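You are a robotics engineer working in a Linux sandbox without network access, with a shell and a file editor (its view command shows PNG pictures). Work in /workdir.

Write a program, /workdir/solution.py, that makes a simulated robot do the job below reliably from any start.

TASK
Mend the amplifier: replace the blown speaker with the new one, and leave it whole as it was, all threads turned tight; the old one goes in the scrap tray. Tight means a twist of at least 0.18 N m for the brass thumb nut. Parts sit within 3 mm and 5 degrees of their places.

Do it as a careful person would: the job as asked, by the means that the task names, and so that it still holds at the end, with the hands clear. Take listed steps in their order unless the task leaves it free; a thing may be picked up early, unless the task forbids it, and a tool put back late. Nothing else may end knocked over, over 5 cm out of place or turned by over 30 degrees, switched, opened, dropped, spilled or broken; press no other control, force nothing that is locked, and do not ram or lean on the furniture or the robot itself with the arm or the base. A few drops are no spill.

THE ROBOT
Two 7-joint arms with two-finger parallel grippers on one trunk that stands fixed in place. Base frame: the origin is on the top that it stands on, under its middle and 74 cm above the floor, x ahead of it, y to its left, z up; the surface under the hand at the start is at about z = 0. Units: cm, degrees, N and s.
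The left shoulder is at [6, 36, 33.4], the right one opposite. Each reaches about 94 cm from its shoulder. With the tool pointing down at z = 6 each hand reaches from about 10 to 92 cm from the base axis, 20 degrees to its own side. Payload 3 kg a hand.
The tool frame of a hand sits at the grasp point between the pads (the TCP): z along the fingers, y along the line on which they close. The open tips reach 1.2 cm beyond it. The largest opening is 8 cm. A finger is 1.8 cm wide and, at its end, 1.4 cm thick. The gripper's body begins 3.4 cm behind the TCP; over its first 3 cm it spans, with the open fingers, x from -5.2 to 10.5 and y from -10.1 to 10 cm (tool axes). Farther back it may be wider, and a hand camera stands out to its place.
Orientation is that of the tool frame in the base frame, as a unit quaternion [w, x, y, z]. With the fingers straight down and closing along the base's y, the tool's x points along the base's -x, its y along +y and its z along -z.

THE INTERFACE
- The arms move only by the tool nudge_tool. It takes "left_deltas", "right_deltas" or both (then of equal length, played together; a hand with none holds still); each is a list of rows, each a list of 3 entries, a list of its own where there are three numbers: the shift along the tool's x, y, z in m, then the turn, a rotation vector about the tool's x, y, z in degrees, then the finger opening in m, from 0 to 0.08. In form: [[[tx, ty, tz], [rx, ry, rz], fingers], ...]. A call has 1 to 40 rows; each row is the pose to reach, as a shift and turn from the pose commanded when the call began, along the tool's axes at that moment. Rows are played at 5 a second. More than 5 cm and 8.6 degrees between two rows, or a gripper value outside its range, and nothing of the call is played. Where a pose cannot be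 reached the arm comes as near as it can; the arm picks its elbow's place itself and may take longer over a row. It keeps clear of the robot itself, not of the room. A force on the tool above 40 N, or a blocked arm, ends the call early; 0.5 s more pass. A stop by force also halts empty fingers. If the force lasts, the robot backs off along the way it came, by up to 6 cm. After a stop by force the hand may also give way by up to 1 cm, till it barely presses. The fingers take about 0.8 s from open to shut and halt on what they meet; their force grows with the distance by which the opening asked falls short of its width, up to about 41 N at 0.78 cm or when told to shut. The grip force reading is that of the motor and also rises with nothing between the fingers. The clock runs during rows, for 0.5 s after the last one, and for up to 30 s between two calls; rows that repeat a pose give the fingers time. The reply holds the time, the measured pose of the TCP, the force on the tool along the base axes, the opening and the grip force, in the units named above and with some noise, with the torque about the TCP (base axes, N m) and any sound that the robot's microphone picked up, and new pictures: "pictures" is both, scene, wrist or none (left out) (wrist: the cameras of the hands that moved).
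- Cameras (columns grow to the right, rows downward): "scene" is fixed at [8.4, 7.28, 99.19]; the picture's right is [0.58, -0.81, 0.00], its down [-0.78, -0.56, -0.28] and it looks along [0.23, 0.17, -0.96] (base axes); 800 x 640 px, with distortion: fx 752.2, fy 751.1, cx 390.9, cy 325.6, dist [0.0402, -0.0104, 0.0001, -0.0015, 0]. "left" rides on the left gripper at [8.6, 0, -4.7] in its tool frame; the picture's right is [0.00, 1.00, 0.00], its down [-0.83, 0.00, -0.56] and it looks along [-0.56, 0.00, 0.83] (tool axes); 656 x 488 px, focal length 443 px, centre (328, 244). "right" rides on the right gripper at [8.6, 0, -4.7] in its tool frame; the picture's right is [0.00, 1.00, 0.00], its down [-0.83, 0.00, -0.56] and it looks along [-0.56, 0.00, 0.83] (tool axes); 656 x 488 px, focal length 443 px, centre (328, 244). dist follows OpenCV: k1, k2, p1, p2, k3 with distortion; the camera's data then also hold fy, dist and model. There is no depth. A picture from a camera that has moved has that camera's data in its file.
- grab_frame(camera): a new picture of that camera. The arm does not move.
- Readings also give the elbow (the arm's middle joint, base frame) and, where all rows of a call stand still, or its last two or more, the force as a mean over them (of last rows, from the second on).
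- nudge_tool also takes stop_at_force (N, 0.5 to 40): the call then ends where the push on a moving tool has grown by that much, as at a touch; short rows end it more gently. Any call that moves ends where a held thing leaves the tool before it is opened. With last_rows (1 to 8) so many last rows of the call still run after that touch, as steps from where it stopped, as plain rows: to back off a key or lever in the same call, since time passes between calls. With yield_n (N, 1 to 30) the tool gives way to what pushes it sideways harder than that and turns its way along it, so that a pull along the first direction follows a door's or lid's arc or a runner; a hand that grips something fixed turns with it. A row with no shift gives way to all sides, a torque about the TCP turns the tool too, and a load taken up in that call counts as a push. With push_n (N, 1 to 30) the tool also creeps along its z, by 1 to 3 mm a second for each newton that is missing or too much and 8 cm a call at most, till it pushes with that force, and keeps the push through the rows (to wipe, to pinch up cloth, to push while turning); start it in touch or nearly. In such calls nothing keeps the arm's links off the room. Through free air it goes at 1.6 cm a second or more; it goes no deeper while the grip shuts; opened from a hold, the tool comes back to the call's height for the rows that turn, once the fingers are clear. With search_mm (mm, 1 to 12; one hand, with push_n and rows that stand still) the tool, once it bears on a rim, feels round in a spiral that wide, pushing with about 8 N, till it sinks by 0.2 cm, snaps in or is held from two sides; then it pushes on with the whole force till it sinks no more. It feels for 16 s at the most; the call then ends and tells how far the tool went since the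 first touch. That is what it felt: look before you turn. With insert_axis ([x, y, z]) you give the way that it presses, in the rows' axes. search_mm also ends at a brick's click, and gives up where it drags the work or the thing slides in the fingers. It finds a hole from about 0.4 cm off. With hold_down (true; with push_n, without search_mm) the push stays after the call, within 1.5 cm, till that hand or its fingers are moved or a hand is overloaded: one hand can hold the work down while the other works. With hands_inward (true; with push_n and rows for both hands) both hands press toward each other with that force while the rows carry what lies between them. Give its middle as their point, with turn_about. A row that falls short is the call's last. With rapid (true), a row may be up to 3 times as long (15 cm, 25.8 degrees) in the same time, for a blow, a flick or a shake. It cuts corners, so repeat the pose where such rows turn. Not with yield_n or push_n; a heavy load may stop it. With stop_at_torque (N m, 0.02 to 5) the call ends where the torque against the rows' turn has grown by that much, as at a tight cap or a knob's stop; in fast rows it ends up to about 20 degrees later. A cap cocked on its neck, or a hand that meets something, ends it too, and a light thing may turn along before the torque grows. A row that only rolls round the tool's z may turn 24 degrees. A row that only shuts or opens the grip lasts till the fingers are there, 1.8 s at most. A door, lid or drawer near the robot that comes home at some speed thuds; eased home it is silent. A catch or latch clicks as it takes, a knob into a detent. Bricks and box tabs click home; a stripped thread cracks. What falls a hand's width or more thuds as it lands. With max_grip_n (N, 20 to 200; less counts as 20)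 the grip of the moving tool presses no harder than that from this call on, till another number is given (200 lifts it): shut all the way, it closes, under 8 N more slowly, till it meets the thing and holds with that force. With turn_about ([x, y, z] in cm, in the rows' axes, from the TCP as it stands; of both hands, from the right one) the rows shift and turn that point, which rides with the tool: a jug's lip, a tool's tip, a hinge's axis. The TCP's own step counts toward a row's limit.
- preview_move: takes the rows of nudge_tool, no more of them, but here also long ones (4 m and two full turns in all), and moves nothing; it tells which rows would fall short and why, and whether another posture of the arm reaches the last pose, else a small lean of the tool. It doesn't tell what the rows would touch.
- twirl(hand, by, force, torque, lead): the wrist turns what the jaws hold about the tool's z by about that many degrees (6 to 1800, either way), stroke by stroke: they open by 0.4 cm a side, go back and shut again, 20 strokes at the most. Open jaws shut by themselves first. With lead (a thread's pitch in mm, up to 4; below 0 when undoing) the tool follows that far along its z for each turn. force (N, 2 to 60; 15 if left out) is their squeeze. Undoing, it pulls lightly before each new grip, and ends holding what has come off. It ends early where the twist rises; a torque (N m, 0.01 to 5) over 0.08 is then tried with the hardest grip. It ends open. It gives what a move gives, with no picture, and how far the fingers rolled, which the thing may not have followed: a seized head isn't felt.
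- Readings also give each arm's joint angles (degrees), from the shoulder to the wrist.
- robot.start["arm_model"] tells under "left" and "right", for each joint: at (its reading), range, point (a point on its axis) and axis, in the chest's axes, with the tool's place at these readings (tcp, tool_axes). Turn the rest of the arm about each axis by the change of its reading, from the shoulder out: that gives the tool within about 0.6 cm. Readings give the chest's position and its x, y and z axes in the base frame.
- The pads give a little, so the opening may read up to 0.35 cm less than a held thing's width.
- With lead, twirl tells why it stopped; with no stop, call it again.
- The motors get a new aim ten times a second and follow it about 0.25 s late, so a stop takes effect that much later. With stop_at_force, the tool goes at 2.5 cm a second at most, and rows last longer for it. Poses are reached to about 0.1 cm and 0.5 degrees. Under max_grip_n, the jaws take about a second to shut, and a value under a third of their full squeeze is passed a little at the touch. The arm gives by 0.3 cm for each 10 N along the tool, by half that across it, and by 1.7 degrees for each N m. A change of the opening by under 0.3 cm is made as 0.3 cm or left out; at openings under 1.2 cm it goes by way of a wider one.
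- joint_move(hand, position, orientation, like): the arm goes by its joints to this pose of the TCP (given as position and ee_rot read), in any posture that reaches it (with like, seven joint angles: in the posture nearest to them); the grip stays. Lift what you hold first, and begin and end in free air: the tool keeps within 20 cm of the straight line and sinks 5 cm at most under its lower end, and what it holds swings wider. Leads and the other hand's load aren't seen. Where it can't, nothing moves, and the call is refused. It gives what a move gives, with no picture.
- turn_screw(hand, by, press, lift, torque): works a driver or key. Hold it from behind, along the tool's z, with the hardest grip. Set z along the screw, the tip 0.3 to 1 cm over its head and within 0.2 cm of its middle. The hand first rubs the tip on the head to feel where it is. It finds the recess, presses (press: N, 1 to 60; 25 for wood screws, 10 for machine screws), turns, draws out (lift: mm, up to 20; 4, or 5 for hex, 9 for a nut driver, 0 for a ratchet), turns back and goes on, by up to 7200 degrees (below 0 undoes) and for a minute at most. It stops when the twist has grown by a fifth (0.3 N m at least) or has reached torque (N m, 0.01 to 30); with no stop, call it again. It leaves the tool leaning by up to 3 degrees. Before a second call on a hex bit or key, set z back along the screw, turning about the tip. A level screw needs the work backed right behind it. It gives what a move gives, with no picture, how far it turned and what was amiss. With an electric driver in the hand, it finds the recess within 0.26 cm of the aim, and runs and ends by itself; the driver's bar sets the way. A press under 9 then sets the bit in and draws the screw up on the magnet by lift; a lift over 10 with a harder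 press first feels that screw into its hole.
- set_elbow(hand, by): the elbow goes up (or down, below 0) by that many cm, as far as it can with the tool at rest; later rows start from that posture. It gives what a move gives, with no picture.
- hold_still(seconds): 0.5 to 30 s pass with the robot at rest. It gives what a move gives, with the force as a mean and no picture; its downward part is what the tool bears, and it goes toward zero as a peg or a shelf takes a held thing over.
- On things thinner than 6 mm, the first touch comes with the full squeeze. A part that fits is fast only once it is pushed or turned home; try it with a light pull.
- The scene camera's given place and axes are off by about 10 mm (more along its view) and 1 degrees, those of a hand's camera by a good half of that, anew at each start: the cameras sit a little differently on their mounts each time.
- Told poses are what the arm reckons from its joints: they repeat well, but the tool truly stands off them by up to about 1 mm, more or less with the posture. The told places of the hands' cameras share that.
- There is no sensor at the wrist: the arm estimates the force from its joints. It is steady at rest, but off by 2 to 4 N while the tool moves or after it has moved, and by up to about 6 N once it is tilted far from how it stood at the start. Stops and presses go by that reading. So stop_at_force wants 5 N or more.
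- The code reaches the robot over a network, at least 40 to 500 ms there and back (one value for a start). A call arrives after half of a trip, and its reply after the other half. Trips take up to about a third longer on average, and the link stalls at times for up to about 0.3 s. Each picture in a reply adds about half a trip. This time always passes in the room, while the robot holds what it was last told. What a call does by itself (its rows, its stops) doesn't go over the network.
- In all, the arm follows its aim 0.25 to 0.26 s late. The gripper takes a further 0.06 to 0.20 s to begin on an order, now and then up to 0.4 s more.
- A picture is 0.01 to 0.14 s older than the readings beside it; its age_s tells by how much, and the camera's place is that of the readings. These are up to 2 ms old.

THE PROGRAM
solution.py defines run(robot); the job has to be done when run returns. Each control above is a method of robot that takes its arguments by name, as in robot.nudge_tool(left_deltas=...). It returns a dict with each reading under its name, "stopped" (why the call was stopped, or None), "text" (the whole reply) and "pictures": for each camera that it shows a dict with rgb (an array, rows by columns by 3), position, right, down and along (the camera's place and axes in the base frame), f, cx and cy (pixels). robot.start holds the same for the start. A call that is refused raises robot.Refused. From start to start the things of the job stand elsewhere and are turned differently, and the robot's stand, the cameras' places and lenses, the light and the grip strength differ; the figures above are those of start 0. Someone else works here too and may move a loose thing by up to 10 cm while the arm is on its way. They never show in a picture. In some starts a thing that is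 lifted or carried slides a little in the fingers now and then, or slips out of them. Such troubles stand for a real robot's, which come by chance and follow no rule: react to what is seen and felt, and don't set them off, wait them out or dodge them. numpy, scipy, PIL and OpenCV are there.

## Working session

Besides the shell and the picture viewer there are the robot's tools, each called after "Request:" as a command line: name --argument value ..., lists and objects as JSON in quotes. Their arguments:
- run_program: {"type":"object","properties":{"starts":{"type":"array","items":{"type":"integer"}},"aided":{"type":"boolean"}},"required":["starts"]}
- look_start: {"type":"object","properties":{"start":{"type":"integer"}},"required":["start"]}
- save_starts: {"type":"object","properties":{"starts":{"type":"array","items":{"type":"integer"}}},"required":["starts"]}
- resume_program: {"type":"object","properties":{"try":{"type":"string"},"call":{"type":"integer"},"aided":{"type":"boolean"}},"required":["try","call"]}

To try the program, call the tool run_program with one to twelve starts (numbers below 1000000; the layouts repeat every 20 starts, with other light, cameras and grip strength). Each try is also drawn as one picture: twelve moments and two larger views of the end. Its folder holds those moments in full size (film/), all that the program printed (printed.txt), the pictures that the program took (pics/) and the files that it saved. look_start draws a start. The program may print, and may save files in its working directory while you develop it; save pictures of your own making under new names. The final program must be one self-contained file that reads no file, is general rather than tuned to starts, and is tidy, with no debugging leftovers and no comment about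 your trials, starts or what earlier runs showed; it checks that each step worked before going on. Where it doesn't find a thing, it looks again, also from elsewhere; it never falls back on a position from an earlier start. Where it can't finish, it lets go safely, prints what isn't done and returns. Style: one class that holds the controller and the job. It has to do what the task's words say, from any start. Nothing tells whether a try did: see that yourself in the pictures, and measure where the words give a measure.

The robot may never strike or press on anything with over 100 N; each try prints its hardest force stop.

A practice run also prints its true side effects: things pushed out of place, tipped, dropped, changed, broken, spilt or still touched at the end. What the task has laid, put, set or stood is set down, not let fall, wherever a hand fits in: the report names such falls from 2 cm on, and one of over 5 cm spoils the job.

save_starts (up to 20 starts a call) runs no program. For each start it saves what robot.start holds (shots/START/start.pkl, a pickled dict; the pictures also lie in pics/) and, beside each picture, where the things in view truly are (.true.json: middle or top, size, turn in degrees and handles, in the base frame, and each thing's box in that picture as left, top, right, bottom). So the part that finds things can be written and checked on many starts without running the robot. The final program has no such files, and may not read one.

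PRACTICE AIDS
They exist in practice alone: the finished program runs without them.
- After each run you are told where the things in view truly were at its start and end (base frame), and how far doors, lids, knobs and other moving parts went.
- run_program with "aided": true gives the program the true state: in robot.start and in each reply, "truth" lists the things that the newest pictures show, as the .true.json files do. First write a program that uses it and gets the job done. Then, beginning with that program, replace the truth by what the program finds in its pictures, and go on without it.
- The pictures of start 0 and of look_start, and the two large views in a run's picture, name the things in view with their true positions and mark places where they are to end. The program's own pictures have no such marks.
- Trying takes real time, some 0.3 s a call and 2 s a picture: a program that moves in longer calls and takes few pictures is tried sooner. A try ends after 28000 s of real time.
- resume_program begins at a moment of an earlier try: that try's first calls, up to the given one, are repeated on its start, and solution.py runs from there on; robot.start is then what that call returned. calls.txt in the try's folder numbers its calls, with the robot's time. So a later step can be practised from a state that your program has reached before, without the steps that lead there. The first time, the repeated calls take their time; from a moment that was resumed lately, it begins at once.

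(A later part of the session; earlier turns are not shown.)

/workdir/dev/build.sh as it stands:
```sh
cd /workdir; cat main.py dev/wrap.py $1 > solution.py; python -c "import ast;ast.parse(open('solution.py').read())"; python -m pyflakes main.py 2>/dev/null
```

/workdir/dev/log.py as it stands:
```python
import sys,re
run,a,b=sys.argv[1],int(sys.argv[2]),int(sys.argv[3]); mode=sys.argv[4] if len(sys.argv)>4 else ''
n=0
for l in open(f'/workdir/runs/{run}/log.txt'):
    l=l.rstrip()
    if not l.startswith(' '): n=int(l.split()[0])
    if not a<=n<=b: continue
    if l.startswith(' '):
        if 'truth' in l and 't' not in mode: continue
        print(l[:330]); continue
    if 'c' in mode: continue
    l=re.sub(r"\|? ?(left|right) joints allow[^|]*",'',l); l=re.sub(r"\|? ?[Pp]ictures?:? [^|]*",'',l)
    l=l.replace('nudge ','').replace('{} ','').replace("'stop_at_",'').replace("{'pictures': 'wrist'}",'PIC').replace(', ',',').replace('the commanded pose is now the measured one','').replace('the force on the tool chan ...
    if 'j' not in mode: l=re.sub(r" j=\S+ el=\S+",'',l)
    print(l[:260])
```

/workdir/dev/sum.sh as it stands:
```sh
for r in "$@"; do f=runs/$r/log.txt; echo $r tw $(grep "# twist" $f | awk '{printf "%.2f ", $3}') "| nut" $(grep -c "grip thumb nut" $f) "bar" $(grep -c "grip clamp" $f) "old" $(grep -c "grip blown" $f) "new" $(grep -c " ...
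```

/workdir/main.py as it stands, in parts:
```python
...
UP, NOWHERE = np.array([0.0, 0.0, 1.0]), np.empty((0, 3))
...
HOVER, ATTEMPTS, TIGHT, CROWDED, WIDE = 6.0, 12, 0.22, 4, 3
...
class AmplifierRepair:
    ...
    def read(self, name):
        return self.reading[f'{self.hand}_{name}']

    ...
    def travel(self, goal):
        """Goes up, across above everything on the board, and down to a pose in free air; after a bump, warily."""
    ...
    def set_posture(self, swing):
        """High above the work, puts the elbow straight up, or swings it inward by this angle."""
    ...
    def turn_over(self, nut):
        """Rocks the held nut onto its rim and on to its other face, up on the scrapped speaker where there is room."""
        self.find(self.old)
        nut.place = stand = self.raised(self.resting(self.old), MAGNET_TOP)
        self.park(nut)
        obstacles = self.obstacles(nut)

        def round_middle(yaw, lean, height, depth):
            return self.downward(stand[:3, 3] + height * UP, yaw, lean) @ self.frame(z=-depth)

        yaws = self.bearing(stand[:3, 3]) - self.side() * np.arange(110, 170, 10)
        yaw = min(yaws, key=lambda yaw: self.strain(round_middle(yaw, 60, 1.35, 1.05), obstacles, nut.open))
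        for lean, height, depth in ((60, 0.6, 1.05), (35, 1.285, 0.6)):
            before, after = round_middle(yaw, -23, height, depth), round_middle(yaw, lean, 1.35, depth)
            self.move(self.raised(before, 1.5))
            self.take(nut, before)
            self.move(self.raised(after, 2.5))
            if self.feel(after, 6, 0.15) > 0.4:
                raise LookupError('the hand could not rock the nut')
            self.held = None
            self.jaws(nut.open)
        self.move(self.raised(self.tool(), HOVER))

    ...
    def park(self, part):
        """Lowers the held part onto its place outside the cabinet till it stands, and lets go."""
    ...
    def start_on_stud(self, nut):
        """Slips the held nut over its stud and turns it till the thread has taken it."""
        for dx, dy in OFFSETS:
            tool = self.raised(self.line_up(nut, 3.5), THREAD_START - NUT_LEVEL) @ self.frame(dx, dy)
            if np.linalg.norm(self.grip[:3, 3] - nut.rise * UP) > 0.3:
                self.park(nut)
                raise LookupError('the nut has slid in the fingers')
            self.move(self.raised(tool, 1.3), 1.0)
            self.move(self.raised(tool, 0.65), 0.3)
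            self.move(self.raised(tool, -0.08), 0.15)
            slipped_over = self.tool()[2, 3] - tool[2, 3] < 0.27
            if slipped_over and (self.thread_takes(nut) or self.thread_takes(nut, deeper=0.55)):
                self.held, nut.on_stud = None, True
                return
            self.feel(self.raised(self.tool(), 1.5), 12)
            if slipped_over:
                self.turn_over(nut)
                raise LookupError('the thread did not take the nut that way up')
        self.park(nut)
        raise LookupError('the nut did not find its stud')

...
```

```bash
cd /workdir; python dev/log.py 031_start4 258 276 j | grep -v "PIC" | cut -c1-320; python dev/log.py 031_start12 262 277 j | grep -v "PIC" | cut -c1-200;  python dev/log.py 031_start12 345 374 | grep -v "PIC" | cut -c1-140
```

```text
258 t=529.5 r n=7 {force': 7} p=[37.31,-3.28,8.73] F=[1.5,-1.5,-1.9] M=[-0.01,0.34,-0.03] gap=2.36 g=27.6 j=[-70,-27,123,143,48,30,-17] el=[6,-17,60]
259 t=531.6 r n=8 {force': 7} p=[37.28,-3.13,7.81] F=[2.5,-1.5,-0.6] M=[0.08,0.52,-0.1] gap=2.36 g=27.6 j=[-72,-28,125,142,50,30,-19] el=[6,-16,59]| stopped in row 7 (right hand): the force on the tool changed by as much as was asked; the commanded pose now li
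260 t=532.5 r n=1 p=[37.33,-3.2,7.82] F=[3.3,-1.2,-1.8] M=[0.02,0.65,-0.08] gap=3.56 g=0.1 j=[-72,-28,125,142,50,30,-19] el=[6,-16,59]
261 t=534.1 r n=5 p=[37.35,-3.15,13.78] F=[0.0,-0.2,-1.4] M=[-0.2,0.41,-0.19] gap=3.56 g=0.1 j=[-56,-21,106,144,37,35,-10] el=[5,-20,62]
   # spot thumb nut True [37.34 -3.2   6.47][  -0.1    0.1 -169.9] ['0.72/64', '0.72/64']
263 t=540.2 r n=23 p=[37.84,-3.14,9.38] F=[-2.1,0.4,-1.3] M=[-0.02,0.04,-0.05] gap=3.56 g=0.0 j=[-98,-24,141,130,34,57,-170] el=[14,-18,60]
264 t=541.6 r n=4 {force': 8} p=[37.82,-3.14,7.87] F=[-0.2,-0.4,0.0] M=[0.08,0.18,-0.05] gap=3.56 g=0.2 j=[-99,-26,142,130,37,56,-171] el=[14,-17,59]
265 t=542.8 r n=1 p=[37.81,-3.14,7.87] F=[-0.7,-0.2,0.0] M=[-0.09,0.17,-0.04] gap=2.51 g=34.0 j=[-99,-26,142,130,37,55,-171] el=[14,-17,59]
266 t=544.8 r n=7 {force': 14} p=[37.85,-3.14,10.73] F=[-1.3,-0.9,-0.9] M=[0.06,0.17,-0.24] gap=2.51 g=34.4 j=[-97,-22,139,130,33,57,-169] el=[14,-19,60]
267 t=548.0 r n=11 p=[36.56,-3.25,10.73] F=[4.8,-2.3,0.4] M=[-0.06,0.4,0.24] gap=2.51 g=34.2 j=[-58,-48,137,154,56,-31,-147] el=[-4,-10,50] right hand out of reach,approached as far as the arm can: row 11 (row 11: the arm would meet the robot's body; short by 
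268 t=549.6 r n=14 {force': 6} p=[36.51,-3.35,10.12] F=[3.7,-2.6,0.7] M=[0.1,0.47,0.42] gap=2.51 g=34.1 j=[-58,-50,138,154,56,-32,-147] el=[-4,-9,49] right hand out of reach,approached as far as the arm can: row 5 (row 5: the arm would meet the robot's body; s
269 t=550.5 r n=1 p=[36.51,-3.33,12.54] F=[2.2,-0.7,-1.5] M=[-0.14,0.0,0.22] gap=2.51 g=34.6 j=[-54,-46,134,155,57,-30,-149] el=[-5,-11,51]
270 t=552.1 r n=5 p=[32.83,-3.17,26.3] F=[3.2,-1.5,-1.7] M=[0.13,0.21,0.1] gap=2.51 g=33.9 j=[-9,-59,77,157,50,34,-154] el=[-19,-24,51]
   # spot thumb nut False [37.31 -3.14  0.92][   0.     0.  -169.9] ['0.38/47', '0.33/40', '0.28/64', '0.36/64', '0.19/37', '0.39/46', '0.11/64', '0.22/64', '0.60/20', '0.41/27', '0.42/48', '0.09/64', '0.17/64']
   # spot thumb nut False [37.31 -3.05  0.92][   0.     0.  -169.9] ['0.35/40', '0.47/17', '0.63/30', '0.50/40', '0.03/40']
272 t=557.7 r n=4 p=[32.92,-3.22,38.19] F=[2.4,-2.2,-1.6] M=[0.06,0.24,-0.05] gap=2.51 g=34.0 j=[-7,-66,59,149,38,51,-156] el=[-20,-26,50]
   # spot thumb nut False [37.39 -3.23  0.92][  -0.    -0.  -169.9] ['0.77/64', '0.44/64', '0.31/64', '0.31/64', '0.66/64', '0.12/64', '0.38/64', '0.25/48', '0.44/50', '0.28/64', '0.12/64', '0.39/54', '0.16/64']
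   # spot thumb nut False [37.32 -3.07  0.92][   0.     0.  -169.9] ['0.65/40', '0.40/40', '0.63/19', '0.53/40', '0.03/40']
274 t=565.0 r n=8 p=[36.97,18.9,38.0] F=[1.0,-2.4,-1.5] M=[-0.12,0.15,-0.08] gap=2.51 g=33.4 j=[-46,-47,89,102,37,69,-142] el=[-4,-14,55]
   # spot thumb nut False [29.68 18.61  0.93][  -0.    -0.  -169.9] ['0.98/64', '0.23/64', '0.16/64', '0.34/64', '0.73/64', '0.28/64', '0.16/64', '0.32/62', '0.41/64', '0.30/64', '0.31/61', '0.16/64', '0.28/64']
   # spot thumb nut False [29.93 19.14  0.93][   0.     0.  -169.9] ['0.97/40', '0.78/40', '0.45/40', '0.35/40', '0.15/40']
276 t=573.4 r n=4 p=[32.82,12.75,32.25] F=[3.2,-3.0,-1.1] M=[0.16,0.34,0.01] gap=2.51 g=34.4 j=[-24,-51,84,129,30,44,-135] el=[-13,-19,54]
262 t=540.9 r n=4 {force': 8} p=[37.37,-3.07,7.85] F=[1.4,-1.0,1.5] M=[0.07,0.06,0.07] gap=3.71 g=0.1 j=[23,22,19,132,8,47,-151] el=[22,-26,60]
263 t=542.1 r n=1 p=[37.39,-3.07,7.96] F=[2.8,0.3,1.3] M=[0.0,0.22,0.06] gap=2.34 g=32.8 j=[23,21,19,132,8,47,-151] el=[22,-26,60]
264 t=544.1 r n=7 {force': 14} p=[37.38,-3.07,10.68] F=[0.4,0.1,-2.0] M=[-0.1,0.1,-0.06] gap=2.34 g=32.9 j=[22,17,20,132,9,51,-151] el=[21,-27,61]
265 t=547.0 r n=11 p=[36.05,-3.19,10.77] F=[1.5,-1.4,-0.7] M=[0.12,-0.1,0.08] gap=2.34 g=33.0 j=[68,11,-8,152,-117,50,-16] el=[12,-23,63]
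266 t=550.4 r n=14 {force': 6} p=[36.12,-3.22,8.15] F=[1.7,-1.5,1.7] M=[0.02,-0.16,0.26] gap=2.34 g=32.6 j=[68,17,-8,150,-119,51,-12] el=[13,-21,61]
267 t=551.3 r n=1 p=[36.13,-3.27,8.02] F=[2.1,-1.8,0.5] M=[-0.01,0.0,0.24] gap=3.64 g=0.1 j=[68,17,-8,150,-119,51,-12] el=[13,-21,61]
268 t=554.2 r n=11 p=[37.14,-3.08,9.65] F=[1.8,1.5,-0.1] M=[-0.27,0.23,-0.03] gap=3.64 g=0.1 j=[16,20,26,133,6,49,-150] el=[22,-28,61]
269 t=555.5 r n=4 {force': 8} p=[37.25,-3.12,8.12] F=[0.6,1.4,1.2] M=[-0.24,-0.01,0.13] gap=3.64 g=0.1 j=[17,22,25,133,5,46,-149] el=[23,-27,60]
270 t=556.7 r n=1 p=[37.25,-3.13,8.13] F=[0.6,1.3,1.3] M=[-0.24,-0.01,0.13] gap=2.35 g=31.5 j=[17,22,25,133,5,46,-149] el=[23,-27,60]
271 t=558.7 r n=7 {force': 14} p=[37.22,-3.16,10.96] F=[1.0,1.5,0.0] M=[-0.31,0.03,-0.05] gap=2.35 g=31.7 j=[16,18,26,133,7,50,-150] el=[21,-28,61]
272 t=560.9 r n=8 p=[36.63,-3.13,10.66] F=[0.7,-1.6,-0.7] M=[0.18,0.06,0.07] gap=2.35 g=31.4 j=[52,9,-6,147,-102,21,-42] el=[15,-26,63]
273 t=564.6 r n=14 {force': 6} p=[36.7,-3.28,8.06] F=[-1.1,-1.6,1.8] M=[0.1,-0.16,0.09] gap=2.35 g=31.1 j=[52,14,-5,145,-108,22,-35] el=[16,-24,62]| stopped in row 14 (right hand): the force on the to
274 t=565.6 r n=1 p=[36.7,-3.29,8.05] F=[-0.9,-1.6,1.2] M=[0.1,-0.15,0.09] gap=3.65 g=0.1 j=[52,14,-5,145,-108,22,-35] el=[16,-24,62]
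275 t=566.8 r n=3 p=[36.7,-3.25,14.05] F=[0.4,-0.6,0.7] M=[-0.02,-0.08,0.0] gap=3.65 g=0.0 j=[51,3,-5,150,-94,21,-52] el=[13,-29,64]
276 t=568.3 r n=5 p=[32.34,-3.1,26.18] F=[1.0,-0.7,0.1] M=[0.17,0.0,0.07] gap=3.65 g=0.1 j=[58,-21,-1,157,-53,37,-81] el=[4,-39,66]
   # spot thumb nut True [36.97 -3.26  6.72][  -0.     0.  -159.9] ['0.97/39', '0.25/64', '0.45/22', '0.25/64', '0.25/64', '0.71/35', '0.11/64', '0.20/64', '1.00/64']
   # STEP pick 277
   # spot thumb nut True [36.78 -3.19  6.45][   0.3   -0.1 -160. ] ['0.97/64']
346 t=711.6 r n=16 {force': 8} p=[36.79,-3.18,7.97] F=[1.8,-1.1,1.5] M=[0.18,0.12,0.1] gap=3.56 g=0.2
347 t=712.8 r n=1 p=[36.78,-3.18,7.98] F=[1.6,-1.1,1.7] M=[0.19,0.12,0.1] gap=2.35 g=31.7
348 t=715.0 r n=8 {force': 14} p=[36.71,-3.24,10.73] F=[1.6,0.1,-1.8] M=[-0.01,0.07,-0.05] gap=2.35 g=30.6
349 t=715.8 r n=1 p=[36.76,-3.2,12.52] F=[0.2,-1.2,-0.3] M=[0.1,0.02,0.13] gap=2.35 g=31.6
350 t=719.2 r n=12 p=[29.94,12.15,13.04] F=[-0.2,1.6,0.7] M=[-0.08,-0.17,0.08] gap=2.32 g=37.5
   # grip thumb nut [ 0.17 -0.05  1.73][   0.3    0.2 -110. ] ['0.06/47', '0.92/50', '0.96/50', '0.28/46']
   # cab True [29.95 18.93  0.91][ 0.  0. -0.] ['0.57/51']
352 t=721.2 r n=2 p=[29.78,12.03,11.6] F=[1.8,-0.6,-0.6] M=[-0.01,0.17,0.07] gap=2.32 g=38.5
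353 t=722.4 r n=3 p=[29.79,12.05,11.07] F=[1.7,1.1,1.2] M=[-0.16,0.08,0.12] gap=2.32 g=38.1
354 t=724.1 r n=6 p=[29.79,12.15,10.92] F=[-1.3,-6.6,18.1] M=[-0.18,0.14,0.07] gap=2.32 g=37.7
355 t=725.5 r n=4 {force': 12} p=[29.72,12.09,11.72] F=[0.9,0.4,-0.4] M=[-0.07,0.04,0.0] gap=2.32 g=38.1
356 t=726.3 r n=1 p=[29.74,12.09,12.51] F=[1.1,-0.3,-1.0] M=[-0.03,0.07,-0.02] gap=2.32 g=38.0
357 t=727.0 r n=1 p=[29.79,12.15,13.27] F=[1.6,0.6,-0.5] M=[-0.12,0.13,-0.04] gap=2.32 g=37.9
   # grip thumb nut [ 0.16 -0.05  1.72][   0.4    0.3 -110. ] ['0.98/49', '0.98/49', '0.98/49', '0.54/50']
   # cab True [29.93 18.93  0.91][ 0.1  0.  -0. ] ['0.69/54']
359 t=729.0 r n=2 p=[29.9,12.07,11.63] F=[0.8,-0.3,1.2] M=[-0.01,0.08,0.03] gap=2.32 g=37.4
360 t=730.2 r n=3 p=[29.88,12.07,10.96] F=[0.9,-0.6,0.9] M=[0.11,0.07,0.08] gap=2.32 g=38.0
361 t=731.8 r n=5 p=[29.89,12.1,10.94] F=[-0.9,-4.0,16.7] M=[-0.03,0.04,0.05] gap=2.32 g=38.0
362 t=733.1 r n=4 {force': 12} p=[29.84,12.08,11.72] F=[3.1,1.5,0.7] M=[-0.11,0.27,-0.12] gap=2.32 g=37.6
363 t=733.9 r n=1 p=[29.81,12.03,12.54] F=[1.0,-0.8,0.9] M=[0.04,0.07,-0.12] gap=2.32 g=37.9
364 t=734.7 r n=1 p=[29.82,12.04,13.2] F=[-0.3,-0.5,0.7] M=[-0.02,-0.08,-0.09] gap=2.32 g=37.3
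   # grip thumb nut [ 0.18 -0.06  1.75][   0.3    0.1 -110. ] ['0.98/50', '0.98/50', '0.98/50', '0.54/50']
   # cab True [29.97 18.94  0.9 ][0.1 0.  0. ] ['0.66/55']
366 t=738.6 r n=12 p=[36.85,-2.95,12.54] F=[1.1,0.3,0.1] M=[-0.08,0.08,-0.03] gap=2.32 g=37.6
367 t=739.8 r n=3 {force': 12} p=[36.93,-2.85,11.56] F=[1.4,1.9,-0.4] M=[-0.23,0.08,0.08] gap=2.32 g=38.1
   # grip thumb nut [ 0.19 -0.04  1.76][   0.4   -0.  -110. ] ['1.00/49', '1.00/49', '1.00/50', '0.54/50']
369 t=742.8 r n=7 {force': 7} p=[36.89,-2.98,9.09] F=[1.6,0.5,0.0] M=[-0.1,0.15,0.04] gap=2.32 g=38.2
370 t=744.5 r n=9 {force': 7} p=[36.89,-2.98,8.28] F=[0.6,-0.3,0.2] M=[0.01,0.06,0.01] gap=2.32 g=37.8 stopped in row 6 (right hand): the fo
371 t=745.8 r n=5 {force': 7} p=[36.89,-2.96,8.27] F=[-0.7,-0.6,2.5] M=[0.01,-0.04,0.01] gap=2.32 g=38.1 stopped in row 3 (right hand): the 
372 t=746.8 r n=1 p=[36.89,-2.96,8.26] F=[-0.5,-0.4,2.0] M=[0.0,-0.04,0.01] gap=3.51 g=0.1
373 t=748.4 r n=5 p=[36.9,-3.02,14.27] F=[1.0,0.1,0.8] M=[-0.06,0.07,-0.06] gap=3.51 g=0.0
   # spot thumb nut True [36.93 -2.97  6.42][   0.2   -0.1 -160. ] ['0.98/64']
   # TROUBLE LookupError('the nut has slid in the fingers')
   # STEP fit_nut 374
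```

```bash
cd /workdir; python - <<'EOF'
s=open('main.py').read()
def rep(a,b):
    global s
    assert s.count(a)==1,(s.count(a),a)
    s=s.replace(a,b)
rep("""        self.park(nut)
        obstacles = self.obstacles(nut)

        def round_middle""","""        self.park(nut)
        self.set_posture(0)
        obstacles, nut.located = self.obstacles(nut), False

        def round_middle""")
rep("""obstacles, nut.open))
        for lean, height""","""obstacles, nut.open))
        self.travel(round_middle(yaw, 0, HOVER, 0))
        for lean, height""")
rep("nut.rise * UP) > 0.3:","nut.rise * UP) > 0.16:")
open('main.py','w').write(s)
EOF
cp main.py dev/main_v7.py; sh dev/build.sh
cat > dev/res.py <<'EOF'
import sys,glob,re,os
for d in sorted(glob.glob('/workdir/runs/%s_*'%sys.argv[1])):
    print(os.path.basename(d), os.listdir(d) if len(sys.argv)>2 else '', open(d+'/printed.txt').read().replace('\n',' / ')[:900])
EOF
python dev/res.py 031 x | cut -c1-300
```

```text
031_start12 ['log.txt', 'film', 'calls.txt', 'views.pkl', 'solution.py', 'printed.txt', 'pics', 'film.png'] turn 249 /    after 277 [([23.8, -8.1, 1.5], 87.0, 0), ([37.0, -3.3, 6.9], -15.0, 180)] [36.98 -3.14  6.32] [36.97 -3.26  6.72] / turn 282 /    after 310 [([23.8, -8.1, 1.5], 87.0, 0), ([36.9,
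031_start4 ['log.txt', 'film', 'calls.txt', 'views.pkl', 'solution.py', 'printed.txt', 'pics', 'film.png'] at call 132 take_off_nut: The thumb nut slipped out of the fingers. / turn 242 / the thumb nut slipped out of the fingers /    after 245 [([23.9, -7.9, 1.5], 87.0, 0), ([26.0, -4.1, 1.5], 85.0,
031_start9 ['log.txt', 'film', 'calls.txt', 'views.pkl', 'solution.py', 'printed.txt', 'pics', 'film.png'] at call 67 take_off_nut: The thumb nut slipped out of the fingers. / at call 74 take_off_nut: The thumb nut lay where the fingers could not take it. / turn 241 /    after 269 [([24.0, -8.0, 1.5
```

Request:
run_program --starts '[4,9,12,30,38,39,40,41,42,43]' --aided true

```text
start 4: the program ran to its end; ended at 843 s after 437 calls; force stops 0; side effects: none; picture: runs/032_start4/film.png
truly, at the start (base frame, cm): new speaker middle [28.9, 44.7, 3.4], turned -159.0 degrees; clamp bar middle [30.0, 19.0, 7.6], turned -90.0 degrees; brass thumb nut middle [30.0, 25.8, 8.6], turned -90.0 degrees; brass thumb nut middle [30.0, 12.2, 8.6], turned -90.0 degrees; blown speaker middle [30.4, 19.0, 4.6], turned -90.0 degrees; scrap tray top [37.0, -3.2, 1.3], turned -90.0 degrees; speaker change leaflet middle [60.3, 6.8, 13.3], turned -90.0 degrees; scrap tray middle [37.0, -3.2, 2.0], turned -90.0 degrees; blue pedal lead middle [31.4, 65.3, 0.4]; practice amplifier cabinet middle [32.6, 19.0, 4.9], turned -90.0 degrees; snare pad middle [95.0, 12.0, 8.5], slid to -0.0 (shut 0.0, open 0.3); red pedal lead middle [31.4, 73.7, 0.4]
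truly, at the end (base frame, cm): new speaker middle [30.6, 18.8, 4.6], turned -89.0 degrees; clamp bar middle [30.0, 18.9, 7.6], turned -90.0 degrees; brass thumb nut middle [30.0, 25.6, 8.6], turned -167.0 degrees; brass thumb nut middle [30.1, 12.0, 8.6], turned 5.0 degrees; blown speaker middle [37.7, -3.2, 3.8], turned -89.0 degrees; scrap tray top [37.0, -3.2, 1.3], turned -90.0 degrees; yellow pedal lead middle [31.4, -27.3, 0.4]; blue pedal lead middle [31.4, 65.3, 0.4]; green pedal lead middle [31.4, -35.7, 0.4]; red pedal lead middle [31.4, 73.7, 0.4]; scrap tray middle [37.0, -3.2, 2.0], turned -90.0 degrees
truly, parts that move: snare pad slides from 0 (shut) to 3 (open) mm: -0 at the start, -0 to -0 on the way, -0 at the end
at call 191 fit_part: The new speaker slipped out of the fingers.
The amplifier is mended.
cpu 40

start 9: the program ran to its end; ended at 813 s after 402 calls; force stops 0; side effects: none; picture: runs/032_start9/film.png
truly, at the start (base frame, cm): new speaker middle [41.6, 47.3, 3.4], turned -98.0 degrees; clamp bar middle [30.0, 19.0, 7.6], turned -90.0 degrees; brass thumb nut middle [30.0, 25.8, 8.6], turned -90.0 degrees; brass thumb nut middle [30.0, 12.2, 8.6], turned -90.0 degrees; blown speaker middle [30.4, 19.0, 4.6], turned -90.0 degrees; scrap tray top [37.0, -3.2, 1.3], turned -90.0 degrees; drum pad set volume knob middle [81.1, -7.0, 8.4], turned to 0.0 degrees (shut 0.0, open 270.0); speaker change leaflet middle [59.8, 20.3, 13.3], turned -89.0 degrees; practice amplifier cabinet middle [32.7, 19.0, 4.9], turned -90.0 degrees; drum pad set power switch middle [80.6, -22.0, 9.0], turned to -0.0 degrees (shut 0.0, open 36.0); amplifier work board middle [32.0, 19.0, 0.5], turned -90.0 degrees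; drum pad set middle [93.0, -3.0, 4.8], turned -90.0 degrees; snare pad middle [95.0, 12.0, 8.5], slid to -0.0 (shut 0.0, open 0.3); tom pad middle [98.5, -4.5, 8.5], slid to -0.0 (shut 0.0, open 0.3); blue pedal lead middle [31.4, 65.3, 0.4]; scrap tray middle [37.0, -3.2, 2.0], turned -90.0 degrees
truly, at the end (base frame, cm): new speaker middle [30.3, 18.8, 4.6], turned -90.0 degrees; clamp bar middle [29.9, 18.8, 7.6], turned -90.0 degrees; brass thumb nut middle [29.9, 25.6, 8.6], turned -166.0 degrees; brass thumb nut middle [29.9, 12.0, 8.6], turned -13.0 degrees; blown speaker middle [37.6, -3.2, 3.8], turned -90.0 degrees; scrap tray top [37.0, -3.2, 1.3], turned -90.0 degrees; blue pedal lead middle [31.4, 65.3, 0.4]; yellow pedal lead middle [31.4, -27.3, 0.4]; red pedal lead middle [31.4, 73.7, 0.4]; green pedal lead middle [31.4, -35.7, 0.4]; blue patch plug middle [20.5, 63.2, 0.7], turned -90.0 degrees; yellow patch plug middle [20.5, -25.2, 0.7], turned -90.0 degrees; scrap tray middle [37.0, -3.2, 2.0], turned -90.0 degrees; blue patch plug middle [20.5, 67.4, 0.7], turned -90.0 degrees; yellow patch plug middle [20.5, -29.4, 0.7], turned -90.0 degrees; green patch plug middle [20.5, -33.6, 0.7], turned -90.0 degrees
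truly, parts that move: drum pad set volume knob turns from 0 (shut) to 270 (open) degrees: 0 at the start, 0 to 0 on the way, 0 at the end; drum pad set power switch turns from 0 (shut) to 36 (open) degrees: -0 at the start, -0 to -0 on the way, -0 at the end; snare pad slides from 0 (shut) to 3 (open) mm: -0 at the start, -0 to -0 on the way, -0 at the end; tom pad slides from 0 (shut) to 3 (open) mm: -0 at the start, -0 to -0 on the way, -0 at the end; cymbal pad slides from 0 (shut) to 3 (open) mm: -0 at the start, -0 to -0 on the way, -0 at the end
The amplifier is mended.
cpu 34

start 12: the program ran to its end; ended at 792 s after 397 calls; force stops 0; side effects: none; picture: runs/032_start12/film.png
truly, at the start (base frame, cm): new speaker middle [30.4, 45.4, 3.4], turned 156.0 degrees; clamp bar middle [30.0, 19.0, 7.6], turned -90.0 degrees; brass thumb nut middle [30.0, 25.8, 8.6], turned -90.0 degrees; brass thumb nut middle [30.0, 12.2, 8.6], turned -90.0 degrees; blown speaker middle [30.4, 19.0, 4.6], turned -90.0 degrees; scrap tray top [37.0, -3.2, 1.3], turned -90.0 degrees; speaker change leaflet middle [59.7, 16.6, 13.3], turned -91.0 degrees; drum pad set volume knob middle [81.1, -7.0, 8.4], turned to 0.0 degrees (shut 0.0, open 270.0); scrap tray middle [37.0, -3.2, 2.0], turned -90.0 degrees; practice amplifier cabinet middle [32.7, 19.0, 4.9], turned -90.0 degrees; amplifier work board middle [32.0, 19.0, 0.5], turned -90.0 degrees; blue pedal lead middle [31.4, 65.3, 0.4]; blue patch plug middle [20.5, 63.2, 0.7], turned -90.0 degrees; drum pad set middle [93.0, -3.0, 4.8], turned -90.0 degrees; blue patch plug middle [20.5, 67.4, 0.7], turned -90.0 degrees
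truly, at the end (base frame, cm): new speaker middle [30.2, 18.9, 4.6], turned -90.0 degrees; clamp bar middle [29.9, 19.0, 7.6], turned -90.0 degrees; brass thumb nut middle [29.9, 25.7, 8.6], turned 179.0 degrees; brass thumb nut middle [29.9, 12.1, 8.6], turned -13.0 degrees; blown speaker middle [37.7, -3.1, 3.8], turned -89.0 degrees; scrap tray top [37.0, -3.2, 1.3], turned -90.0 degrees; yellow pedal lead middle [31.4, -27.3, 0.4]; blue pedal lead middle [31.4, 65.3, 0.4]; green pedal lead middle [31.4, -35.7, 0.4]; red pedal lead middle [31.4, 73.7, 0.4]; scrap tray middle [37.0, -3.2, 2.0], turned -90.0 degrees
truly, parts that move: drum pad set volume knob turns from 0 (shut) to 270 (open) degrees: 0 at the start, 0 to 0 on the way, 0 at the end
at call 190 fit_part: The fingers missed the new speaker.
The amplifier is mended.
cpu 36

start 30: the program ran to its end; ended at 1006 s after 502 calls; force stops 0; side effects: none; picture: runs/032_start30/film.png
truly, at the start (base frame, cm): new speaker middle [35.3, 45.3, 3.4], turned -116.0 degrees; clamp bar middle [30.0, 19.0, 7.6], turned -90.0 degrees; brass thumb nut middle [30.0, 25.8, 8.6], turned -90.0 degrees; brass thumb nut middle [30.0, 12.2, 8.6], turned -90.0 degrees; blown speaker middle [30.4, 19.0, 4.6], turned -90.0 degrees; scrap tray top [37.0, -3.2, 1.3], turned -90.0 degrees; speaker change leaflet middle [61.0, 21.7, 13.3], turned -90.0 degrees; scrap tray middle [37.0, -3.2, 2.0], turned -90.0 degrees; blue pedal lead middle [31.4, 65.3, 0.4]; drum pad set volume knob middle [81.1, -7.0, 8.4], turned to 0.0 degrees (shut 0.0, open 270.0); red pedal lead middle [31.4, 73.7, 0.4]; blue patch plug middle [20.5, 63.2, 0.7], turned -90.0 degrees; practice amplifier cabinet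 middle [32.7, 19.0, 4.9], turned -90.0 degrees; blue patch plug middle [20.5, 67.4, 0.7], turned -90.0 degrees; amplifier work board middle [32.0, 19.0, 0.5], turned -90.0 degrees; drum pad set power switch middle [80.6, -22.0, 9.0], turned to -0.0 degrees (shut 0.0, open 36.0)
truly, at the end (base frame, cm): new speaker middle [30.4, 19.0, 4.6], turned -89.0 degrees; clamp bar middle [30.1, 18.9, 7.6], turned -90.0 degrees; brass thumb nut middle [30.0, 25.7, 8.6], turned -166.0 degrees; brass thumb nut middle [30.0, 12.1, 8.6], turned -108.0 degrees; blown speaker middle [37.6, -3.1, 3.8], turned -90.0 degrees; scrap tray top [37.0, -3.2, 1.3], turned -90.0 degrees; yellow pedal lead middle [31.4, -27.3, 0.4]; blue pedal lead middle [31.4, 65.3, 0.4]; green pedal lead middle [31.4, -35.7, 0.4]; red pedal lead middle [31.4, 73.7, 0.4]; yellow patch plug middle [20.5, -25.2, 0.7], turned -90.0 degrees; scrap tray middle [37.0, -3.2, 2.0], turned -90.0 degrees; blue patch plug middle [20.5, 63.2, 0.7], turned -90.0 degrees; yellow patch plug middle [20.5, -29.4, 0.7], turned -90.0 degrees; blue patch plug middle [20.5, 67.4, 0.7], turned -90.0 degrees; green patch plug middle [20.5, -33.6, 0.7], turned -90.0 degrees
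truly, parts that move: drum pad set volume knob turns from 0 (shut) to 270 (open) degrees: 0 at the start, 0 to 0 on the way, 0 at the end; drum pad set power switch turns from 0 (shut) to 36 (open) degrees: -0 at the start, -0 to -0 on the way, -0 at the end
The amplifier is mended.
cpu 36

start 38: the program ran to its end; ended at 922 s after 413 calls; force stops 1, the hardest at 40 N; side effects: none; picture: runs/032_start38/film.png
truly, at the start (base frame, cm): new speaker middle [25.6, 40.8, 3.4], turned 107.0 degrees; clamp bar middle [30.0, 19.0, 7.6], turned -90.0 degrees; brass thumb nut middle [30.0, 25.8, 8.6], turned -90.0 degrees; brass thumb nut middle [30.0, 12.2, 8.6], turned -90.0 degrees; blown speaker middle [30.4, 19.0, 4.6], turned -90.0 degrees; scrap tray top [37.0, -3.2, 1.3], turned -90.0 degrees; speaker change leaflet middle [58.8, 15.7, 13.3], turned -90.0 degrees; scrap tray middle [37.0, -3.2, 2.0], turned -90.0 degrees; practice amplifier cabinet middle [32.6, 19.0, 4.9], turned -90.0 degrees; blue pedal lead middle [31.4, 65.3, 0.4]; amplifier work board middle [32.0, 19.0, 0.5], turned -90.0 degrees; yellow pedal lead middle [31.4, -27.3, 0.4]
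truly, at the end (base frame, cm): new speaker middle [30.3, 18.7, 4.6], turned -90.0 degrees; clamp bar middle [29.8, 18.7, 7.6], turned -90.0 degrees; brass thumb nut middle [29.8, 25.4, 8.6], turned -163.0 degrees; brass thumb nut middle [29.9, 11.8, 8.6], turned -4.0 degrees; blown speaker middle [37.4, -3.2, 3.8], turned -89.0 degrees; scrap tray top [37.0, -3.2, 1.3], turned -90.0 degrees; yellow pedal lead middle [31.4, -27.3, 0.4]; green pedal lead middle [31.4, -35.7, 0.4]; yellow patch plug middle [20.5, -25.2, 0.7], turned -90.0 degrees; scrap tray middle [37.0, -3.2, 2.0], turned -90.0 degrees; yellow patch plug middle [20.5, -29.4, 0.7], turned -90.0 degrees; green patch plug middle [20.5, -33.6, 0.7], turned -90.0 degrees; green patch plug middle [20.5, -37.8, 0.7], turned -90.0 degrees
at call 191 fit_part: The new speaker slipped out of the fingers.
at call 216 fit_part: The new speaker slipped out of the fingers.
The amplifier is mended.
cpu 41

start 39: the program ran to its end; ended at 931 s after 472 calls; force stops 2, the hardest at 40 N; side effects: none; picture: runs/032_start39/film.png
truly, at the start (base frame, cm): new speaker middle [39.2, 46.4, 3.4], turned 0.0 degrees; clamp bar middle [30.0, 19.0, 7.6], turned -90.0 degrees; brass thumb nut middle [30.0, 25.8, 8.6], turned -90.0 degrees; brass thumb nut middle [30.0, 12.2, 8.6], turned -90.0 degrees; blown speaker middle [30.4, 19.0, 4.6], turned -90.0 degrees; scrap tray top [37.0, -3.2, 1.3], turned -90.0 degrees; speaker change leaflet middle [59.1, 19.2, 13.3], turned -89.0 degrees; scrap tray middle [37.0, -3.2, 2.0], turned -90.0 degrees; practice amplifier cabinet middle [32.6, 19.0, 4.9], turned -90.0 degrees; blue pedal lead middle [31.4, 65.3, 0.4]; amplifier work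 board middle [32.0, 19.0, 0.5], turned -90.0 degrees; red pedal lead middle [31.4, 73.7, 0.4]; blue patch plug middle [20.5, 67.4, 0.7], turned -90.0 degrees; red patch plug middle [20.5, 71.6, 0.7], turned -90.0 degrees; drum pad set volume knob middle [81.1, -7.0, 8.4], turned to 0.0 degrees (shut 0.0, open 270.0); red patch plug middle [20.5, 75.8, 0.7], turned -90.0 degrees
truly, at the end (base frame, cm): new speaker middle [30.4, 19.0, 4.6], turned -90.0 degrees; clamp bar middle [30.0, 19.0, 7.6], turned -90.0 degrees; brass thumb nut middle [30.0, 25.7, 8.6], turned 147.0 degrees; brass thumb nut middle [30.0, 12.1, 8.6], turned 50.0 degrees; blown speaker middle [37.6, -3.2, 3.8], turned -90.0 degrees; scrap tray top [37.0, -3.2, 1.3], turned -90.0 degrees; yellow pedal lead middle [31.4, -27.3, 0.4]; blue pedal lead middle [31.4, 65.3, 0.4]; green pedal lead middle [31.4, -35.7, 0.4]; red pedal lead middle [31.4, 73.7, 0.4]; yellow patch plug middle [20.5, -25.2, 0.7], turned -90.0 degrees; scrap tray middle [37.0, -3.2, 2.0], turned -90.0 degrees; blue patch plug middle [20.5, 63.2, 0.7], turned -90.0 degrees; yellow patch plug middle [20.5, -29.4, 0.7], turned -90.0 degrees; blue patch plug middle [20.5, 67.4, 0.7], turned -90.0 degrees; green patch plug middle [20.5, -33.6, 0.7], turned -90.0 degrees
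truly, parts that move: drum pad set volume knob turns from 0 (shut) to 270 (open) degrees: 0 at the start, 0 to 0 on the way, 0 at the end
at call 198 fit_part: The new speaker does not sit right.
at call 274 fit_nut: The thumb nut slipped out of the fingers.
at call 287 fit_nut: The thumb nut slipped out of the fingers.
at call 294 fit_nut: The thumb nut lay where the fingers could not take it.
at call 302 fit_nut: The thumb nut lay where the fingers could not take it.
at call 310 fit_nut: The thumb nut lay where the fingers could not take it.
at call 318 fit_nut: The thumb nut lay where the fingers could not take it.
at call 326 fit_nut: The thumb nut lay where the fingers could not take it.
at call 334 fit_nut: The thumb nut lay where the fingers could not take it.
The amplifier is mended.
cpu 45

start 40: the program ran to its end; ended at 811 s after 408 calls; force stops 0; side effects: none; picture: runs/032_start40/film.png
truly, at the start (base frame, cm): new speaker middle [39.3, 47.1, 3.4], turned -1.0 degrees; clamp bar middle [30.0, 19.0, 7.6], turned -90.0 degrees; brass thumb nut middle [30.0, 25.8, 8.6], turned -90.0 degrees; brass thumb nut middle [30.0, 12.2, 8.6], turned -90.0 degrees; blown speaker middle [30.4, 19.0, 4.6], turned -90.0 degrees; scrap tray top [37.0, -3.2, 1.3], turned -90.0 degrees; speaker change leaflet middle [59.5, 20.1, 13.3], turned -90.0 degrees; drum pad set volume knob middle [81.1, -7.0, 8.4], turned to 0.0 degrees (shut 0.0, open 270.0); scrap tray middle [37.0, -3.2, 2.0], turned -90.0 degrees; practice amplifier cabinet middle [32.6, 19.0, 4.9], turned -90.0 degrees; blue pedal lead middle [31.4, 65.3, 0.4]; amplifier work board middle [32.0, 19.0, 0.5], turned -90.0 degrees
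truly, at the end (base frame, cm): new speaker middle [30.2, 18.8, 4.6], turned -89.0 degrees; clamp bar middle [29.7, 18.9, 7.6], turned -90.0 degrees; brass thumb nut middle [29.7, 25.6, 8.6], turned -124.0 degrees; brass thumb nut middle [29.8, 12.0, 8.6], turned -13.0 degrees; blown speaker middle [37.5, -3.2, 3.8], turned -89.0 degrees; scrap tray top [37.0, -3.2, 1.3], turned -90.0 degrees; yellow pedal lead middle [31.4, -27.3, 0.4]; green pedal lead middle [31.4, -35.7, 0.4]; red pedal lead middle [31.4, 73.7, 0.4]; yellow patch plug middle [20.5, -25.2, 0.7], turned -90.0 degrees; scrap tray middle [37.0, -3.2, 2.0], turned -90.0 degrees; yellow patch plug middle [20.5, -29.4, 0.7], turned -90.0 degrees; green patch plug middle [20.5, -33.6, 0.7], turned -90.0 degrees
truly, parts that move: drum pad set volume knob turns from 0 (shut) to 270 (open) degrees: 0 at the start, 0 to 0 on the way, 0 at the end
The amplifier is mended.
cpu 37

start 41: the program ran to its end; ended at 1047 s after 509 calls; force stops 1, the hardest at 40 N; side effects: none; picture: runs/032_start41/film.png
truly, at the start (base frame, cm): new speaker middle [26.7, 39.3, 3.4], turned 155.0 degrees; clamp bar middle [30.0, 19.0, 7.6], turned -90.0 degrees; brass thumb nut middle [30.0, 25.8, 8.6], turned -90.0 degrees; brass thumb nut middle [30.0, 12.2, 8.6], turned -90.0 degrees; blown speaker middle [30.4, 19.0, 4.6], turned -90.0 degrees; scrap tray top [37.0, -3.2, 1.3], turned -90.0 degrees; speaker change leaflet middle [60.9, 12.7, 13.3], turned -88.0 degrees; practice amplifier cabinet middle [32.6, 19.0, 4.9], turned -90.0 degrees; blue patch plug middle [20.5, 63.2, 0.7], turned -90.0 degrees; blue pedal lead middle [31.4, 65.3, 0.4]; scrap tray middle [37.0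, -3.2, 2.0], turned -90.0 degrees; blue patch plug middle [20.5, 67.4, 0.7], turned -90.0 degrees; amplifier work board middle [32.0, 19.0, 0.5], turned -90.0 degrees; red pedal lead middle [31.4, 73.7, 0.4]
truly, at the end (base frame, cm): new speaker middle [30.3, 18.9, 4.6], turned -90.0 degrees; clamp bar middle [29.8, 18.9, 7.6], turned -90.0 degrees; brass thumb nut middle [29.8, 25.6, 8.6], turned -177.0 degrees; brass thumb nut middle [29.8, 12.0, 8.6], turned -1.0 degrees; blown speaker middle [37.5, -3.6, 3.8], turned -129.0 degrees; scrap tray top [37.0, -3.2, 1.3], turned -90.0 degrees; yellow pedal lead middle [31.4, -27.3, 0.4]; green pedal lead middle [31.4, -35.7, 0.4]; yellow patch plug middle [20.5, -25.2, 0.7], turned -90.0 degrees; scrap tray middle [37.0, -3.2, 2.0], turned -90.0 degrees; yellow patch plug middle [20.5, -29.4, 0.7], turned -90.0 degrees; green patch plug middle [20.5, -33.6, 0.7], turned -90.0 degrees; green patch plug middle [20.5, -37.8, 0.7], turned -90.0 degrees
The amplifier is mended.
cpu 35

start 42: the program ran to its end; ended at 893 s after 392 calls; force stops 0; side effects: none; picture: runs/032_start42/film.png
truly, at the start (base frame, cm): new speaker middle [33.7, 50.0, 3.4], turned -79.0 degrees; clamp bar middle [30.0, 19.0, 7.6], turned -90.0 degrees; brass thumb nut middle [30.0, 25.8, 8.6], turned -90.0 degrees; brass thumb nut middle [30.0, 12.2, 8.6], turned -90.0 degrees; blown speaker middle [30.4, 19.0, 4.6], turned -90.0 degrees; scrap tray top [37.0, -3.2, 1.3], turned -90.0 degrees; speaker change leaflet middle [60.4, 19.4, 13.3], turned -90.0 degrees; blue pedal lead middle [31.4, 65.3, 0.4]; practice amplifier cabinet middle [32.7, 19.0, 4.9], turned -90.0 degrees; scrap tray middle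 [37.0, -3.2, 2.0], turned -90.0 degrees; blue patch plug middle [20.5, 67.4, 0.7], turned -90.0 degrees; amplifier work board middle [32.0, 19.0, 0.5], turned -90.0 degrees; red pedal lead middle [31.4, 73.7, 0.4]
truly, at the end (base frame, cm): new speaker middle [30.3, 19.1, 4.6], turned -90.0 degrees; clamp bar middle [29.9, 19.0, 7.6], turned -90.0 degrees; brass thumb nut middle [29.8, 25.7, 8.6], turned -166.0 degrees; brass thumb nut middle [29.9, 12.1, 8.6], turned -11.0 degrees; blown speaker middle [37.8, -3.2, 3.8], turned -90.0 degrees; scrap tray top [37.0, -3.2, 1.3], turned -90.0 degrees; yellow pedal lead middle [31.4, -27.3, 0.4]; blue pedal lead middle [31.4, 65.3, 0.4]; green pedal lead middle [31.4, -35.7, 0.4]; yellow patch plug middle [20.5, -25.2, 0.7], turned -90.0 degrees; scrap tray middle [37.0, -3.2, 2.0], turned -90.0 degrees; yellow patch plug middle [20.5, -29.4, 0.7], turned -90.0 degrees; green patch plug middle [20.5, -33.6, 0.7], turned -90.0 degrees
The amplifier is mended.
cpu 52

start 43: the program ran to its end; ended at 809 s after 435 calls; force stops 0; side effects: none; picture: runs/032_start43/film.png
truly, at the start (base frame, cm): new speaker middle [39.3, 43.8, 3.4], turned -96.0 degrees; clamp bar middle [30.0, 19.0, 7.6], turned -90.0 degrees; brass thumb nut middle [30.0, 25.8, 8.6], turned -90.0 degrees; brass thumb nut middle [30.0, 12.2, 8.6], turned -90.0 degrees; blown speaker middle [30.4, 19.0, 4.6], turned -90.0 degrees; scrap tray top [37.0, -3.2, 1.3], turned -90.0 degrees; speaker change leaflet middle [60.9, 18.6, 13.3], turned -89.0 degrees; blue pedal lead middle [31.4, 65.3, 0.4]; practice amplifier cabinet middle [32.7, 19.0, 4.9], turned -90.0 degrees; scrap tray middle [37.0, -3.2, 2.0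], turned -90.0 degrees; amplifier work board middle [32.0, 19.0, 0.5], turned -90.0 degrees
truly, at the end (base frame, cm): new speaker middle [30.4, 18.9, 4.6], turned -90.0 degrees; clamp bar middle [29.9, 18.9, 7.6], turned -90.0 degrees; brass thumb nut middle [30.0, 25.6, 8.6], turned -161.0 degrees; brass thumb nut middle [30.0, 12.0, 8.6], turned -3.0 degrees; blown speaker middle [37.6, -3.3, 3.8], turned -89.0 degrees; scrap tray top [37.0, -3.2, 1.3], turned -90.0 degrees; yellow pedal lead middle [31.4, -27.3, 0.4]; green pedal lead middle [31.4, -35.7, 0.4]; yellow patch plug middle [20.5, -25.2, 0.7], turned -90.0 degrees; scrap tray middle [37.0, -3.2, 2.0], turned -90.0 degrees; yellow patch plug middle [20.5, -29.4, 0.7], turned -90.0 degrees; green patch plug middle [20.5, -33.6, 0.7], turned -90.0 degrees; green patch plug middle [20.5, -37.8, 0.7], turned -90.0 degrees
The amplifier is mended.
cpu 37
```

```bash
cd /workdir; sh dev/sum.sh $(ls runs | grep "^032") | cut -c1-150; for r in 38 39 41; do echo == $r; grep -n "stops so far: [12]" runs/032_start$r/log.txt | grep "stopped in" | grep -v "as much as was asked" | cut -c1-330; done
```

```text
032_start12 tw 0.40 0.50 0.33 | nut 4 bar 2 old 2 new 3 reach 0 spotF 0 cabF 0 [0.16 0.02 0.25 0.21]
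032_start30 tw 0.00 0.00 0.26 0.00 0.00 0.00 0.00 0.00 0.46 0.49 | nut 4 bar 2 old 2 new 2 reach 0 spotF 0 cabF 0 [0.04 0. 0.49 0.08]
032_start38 tw 0.44 0.00 0.41 0.44 | nut 5 bar 2 old 2 new 2 reach 0 spotF 0 cabF 0 [0.08 0.01 0.34 0.17]
032_start39 tw 0.33 0.00 0.00 0.39 0.36 | nut 5 bar 2 old 2 new 2 reach 0 spotF 0 cabF 0 [0.11 0.02 4.49 0.07]
032_start4 tw 0.00 0.00 0.34 0.00 0.28 0.45 | nut 4 bar 2 old 2 new 3 reach 0 spotF 0 cabF 3 [0.1 0.05 0.33 0.1 ]
032_start40 tw 0.35 0.00 0.00 0.00 0.34 0.39 | nut 4 bar 2 old 2 new 1 reach 0 spotF 0 cabF 0 [0.02 0. 0.31 0.03]
032_start41 tw 0.00 0.00 0.00 0.00 0.00 0.00 0.00 0.42 0.00 0.40 0.46 | nut 4 bar 2 old 2 new 2 reach 1 spotF 0 cabF 0 [0.02 0.01 0.36 0.37]
032_start42 tw 0.34 0.37 0.42 | nut 4 bar 3 old 2 new 2 reach 0 spotF 2 cabF 0 [0.07 0.06 0.16 0.15]
032_start43 tw 0.00 0.00 0.23 0.00 0.00 0.00 0.30 0.46 | nut 4 bar 2 old 2 new 1 reach 0 spotF 0 cabF 0 [0.09 0.06 0.14 0.31]
032_start9 tw 0.46 0.00 0.00 0.42 0.41 | nut 4 bar 2 old 2 new 1 reach 0 spotF 0 cabF 0 [0.06 0.01 0.07 0.29]
== 38
106:71 t=176.1 r nudge n=9 {'stop_at_force': 7} p=[25.6, -5.09, 2.69] F=[0.1, -2.3, 2.6] M=[0.13, -0.02, 0.11] gap=2.31 g=32.9 j=[32, 19, 15, 156, -44, 7, -89] el=[20, -25, 61] right joints allow a turn about the tool's z of: [290.0, -140.0] | stops so far: 1, the hardest at 40 N | stopped in row 8 (right hand): the force on the
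282:191 t=441.3 l nudge n=10 {} p=[32.15, 42.3, 15.43] F=[-2.2, -0.8, -0.7] M=[-0.16, -0.21, 0.11] gap=0.0 g=29.4 j=[-35, -10, 13, 159, 20, 64, 14] el=[9, 36, 66] left joints allow a turn about the tool's z of: [220.0, -100.0] | heard: thud | stops so far: 1, the hardest at 40 N | stopped in row 5 (left hand): the held thing lef
318:216 t=498.1 l nudge n=7 {'stop_at_force': 14} p=[38.97, 43.79, 7.68] F=[-0.7, 0.2, -0.9] M=[-0.15, -0.1, -0.21] gap=0.82 g=0.0 j=[-111, -15, 110, 163, 49, 19, -58] el=[17, 29, 63] left joints allow a turn about the tool's z of: [180.0, -190.0] | stops so far: 1, the hardest at 40 N | stopped in row 6 (left hand): the held th
419:282 t=634.9 r nudge n=14 {'stop_at_torque': 0.3} p=[29.91, 25.52, 10.17] F=[1.8, -0.8, -0.5] M=[0.05, -0.08, 0.08] gap=2.48 g=35.5 j=[34, 45, 39, 100, -36, 49, -50] el=[25, -16, 51] right joints allow a turn about the tool's z of: [190.0, -170.0] | stops so far: 1, the hardest at 40 N | stopped in row 8 (right hand): the tor
559:398 t=889.3 r nudge n=11 {'stop_at_torque': 0.3} p=[29.92, 11.8, 9.62] F=[0.9, -1.1, 0.4] M=[0.28, 0.28, 0.25] gap=2.38 g=32.8 j=[14, 32, 47, 128, -40, 37, -152] el=[25, -25, 57] right joints allow a turn about the tool's z of: [330.0, -70.0] | stops so far: 1, the hardest at 40 N | stopped in row 4 (right hand): the torque 
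== 39
462:309 t=647.1 r nudge n=18 {'push_n': 5.4} p=[25.31, -3.21, 3.33] F=[-0.6, 1.5, 1.4] M=[-0.05, 0.16, 0.15] gap=0.0 g=0.1 j=[47, 17, 8, 157, -20, 7, 29] el=[17, -23, 61] right joints allow a turn about the tool's z of: [150.0, -270.0] | stops so far: 1, the hardest at 40 N | stopped in row 14 (right hand): the force on the tool
474:317 t=663.3 r nudge n=18 {'push_n': 5.0} p=[25.44, -3.16, 3.32] F=[-0.9, -0.3, 0.7] M=[0.02, -0.08, 0.2] gap=0.0 g=0.1 j=[45, 17, 9, 156, -22, 7, 31] el=[17, -23, 61] right joints allow a turn about the tool's z of: [150.0, -270.0] | stops so far: 2, the hardest at 40 N | stopped in row 7 (right hand): the force on the tool 
621:434 t=875.4 r nudge n=11 {'stop_at_torque': 0.3} p=[30.05, 25.67, 9.46] F=[-1.0, 1.5, 0.8] M=[0.07, -0.03, 0.07] gap=2.45 g=37.3 j=[41, 43, 31, 100, -30, 46, -79] el=[23, -15, 52] right joints allow a turn about the tool's z of: [210.0, -140.0] | stops so far: 2, the hardest at 40 N | stopped in row 6 (right hand): the torqu
649:456 t=901.1 r nudge n=11 {'stop_at_torque': 0.3} p=[30.03, 12.06, 9.47] F=[-2.0, -0.4, 2.8] M=[0.07, 0.17, 0.23] gap=2.38 g=34.3 j=[13, 33, 49, 127, -42, 38, -162] el=[26, -25, 57] right joints allow a turn about the tool's z of: [340.0, -60.0] | stops so far: 2, the hardest at 40 N | stopped in row 3 (right hand): the torqu
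== 41
312:212 t=505.3 l nudge n=9 {'stop_at_force': 11} p=[29.82, 18.89, 6.57] F=[-0.1, 0.6, 0.0] M=[0.05, 0.1, 0.06] gap=5.36 g=35.3 j=[-42, -40, 102, 166, 84, 40, 21] el=[-5, 16, 56] left joints allow a turn about the tool's z of: [270.0, -90.0] | stops so far: 1, the hardest at 40 N | stopped in row 9 (left hand): the force on the 
415:286 t=677.5 r nudge n=14 {'stop_at_torque': 0.3} p=[29.91, 12.08, 10.04] F=[1.1, -0.2, 0.4] M=[-0.25, 0.42, -0.03] gap=2.47 g=35.1 j=[45, 22, 18, 130, -13, 30, -113] el=[18, -21, 60] right joints allow a turn about the tool's z of: [280.0, -130.0] | stops so far: 1, the hardest at 40 N | stopped in row 4 (right hand): the to
428:294 t=693.8 r nudge n=11 {'stop_at_torque': 0.3} p=[29.9, 12.04, 10.12] F=[-0.5, -0.6, -0.3] M=[0.07, 0.21, 0.01] gap=2.5 g=35.1 j=[44, 22, 18, 130, -13, 30, -91] el=[18, -21, 60] right joints allow a turn about the tool's z of: [250.0, -150.0] | stops so far: 1, the hardest at 40 N | stopped in row 7 (right hand): the torqu
613:465 t=973.2 r nudge n=11 {'stop_at_torque': 0.3} p=[29.89, 25.61, 9.53] F=[0.5, -1.2, 0.3] M=[-0.13, -0.01, 0.2] gap=2.44 g=33.3 j=[33, 47, 41, 99, -39, 50, -151] el=[26, -17, 50] right joints allow a turn about the tool's z of: [260.0, -60.0] | stops so far: 1, the hardest at 40 N | stopped in row 3 (right hand): the torque
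640:486 t=1005.4 r nudge n=11 {'stop_at_torque': 0.3} p=[29.85, 11.98, 9.62] F=[0.2, -0.2, 0.2] M=[-0.22, 0.12, 0.09] gap=2.41 g=30.0 j=[15, 31, 46, 128, -39, 36, -151] el=[25, -25, 58] right joints allow a turn about the tool's z of: [330.0, -70.0] | stops so far: 1, the hardest at 40 N | stopped in row 4 (right hand): the torq
```

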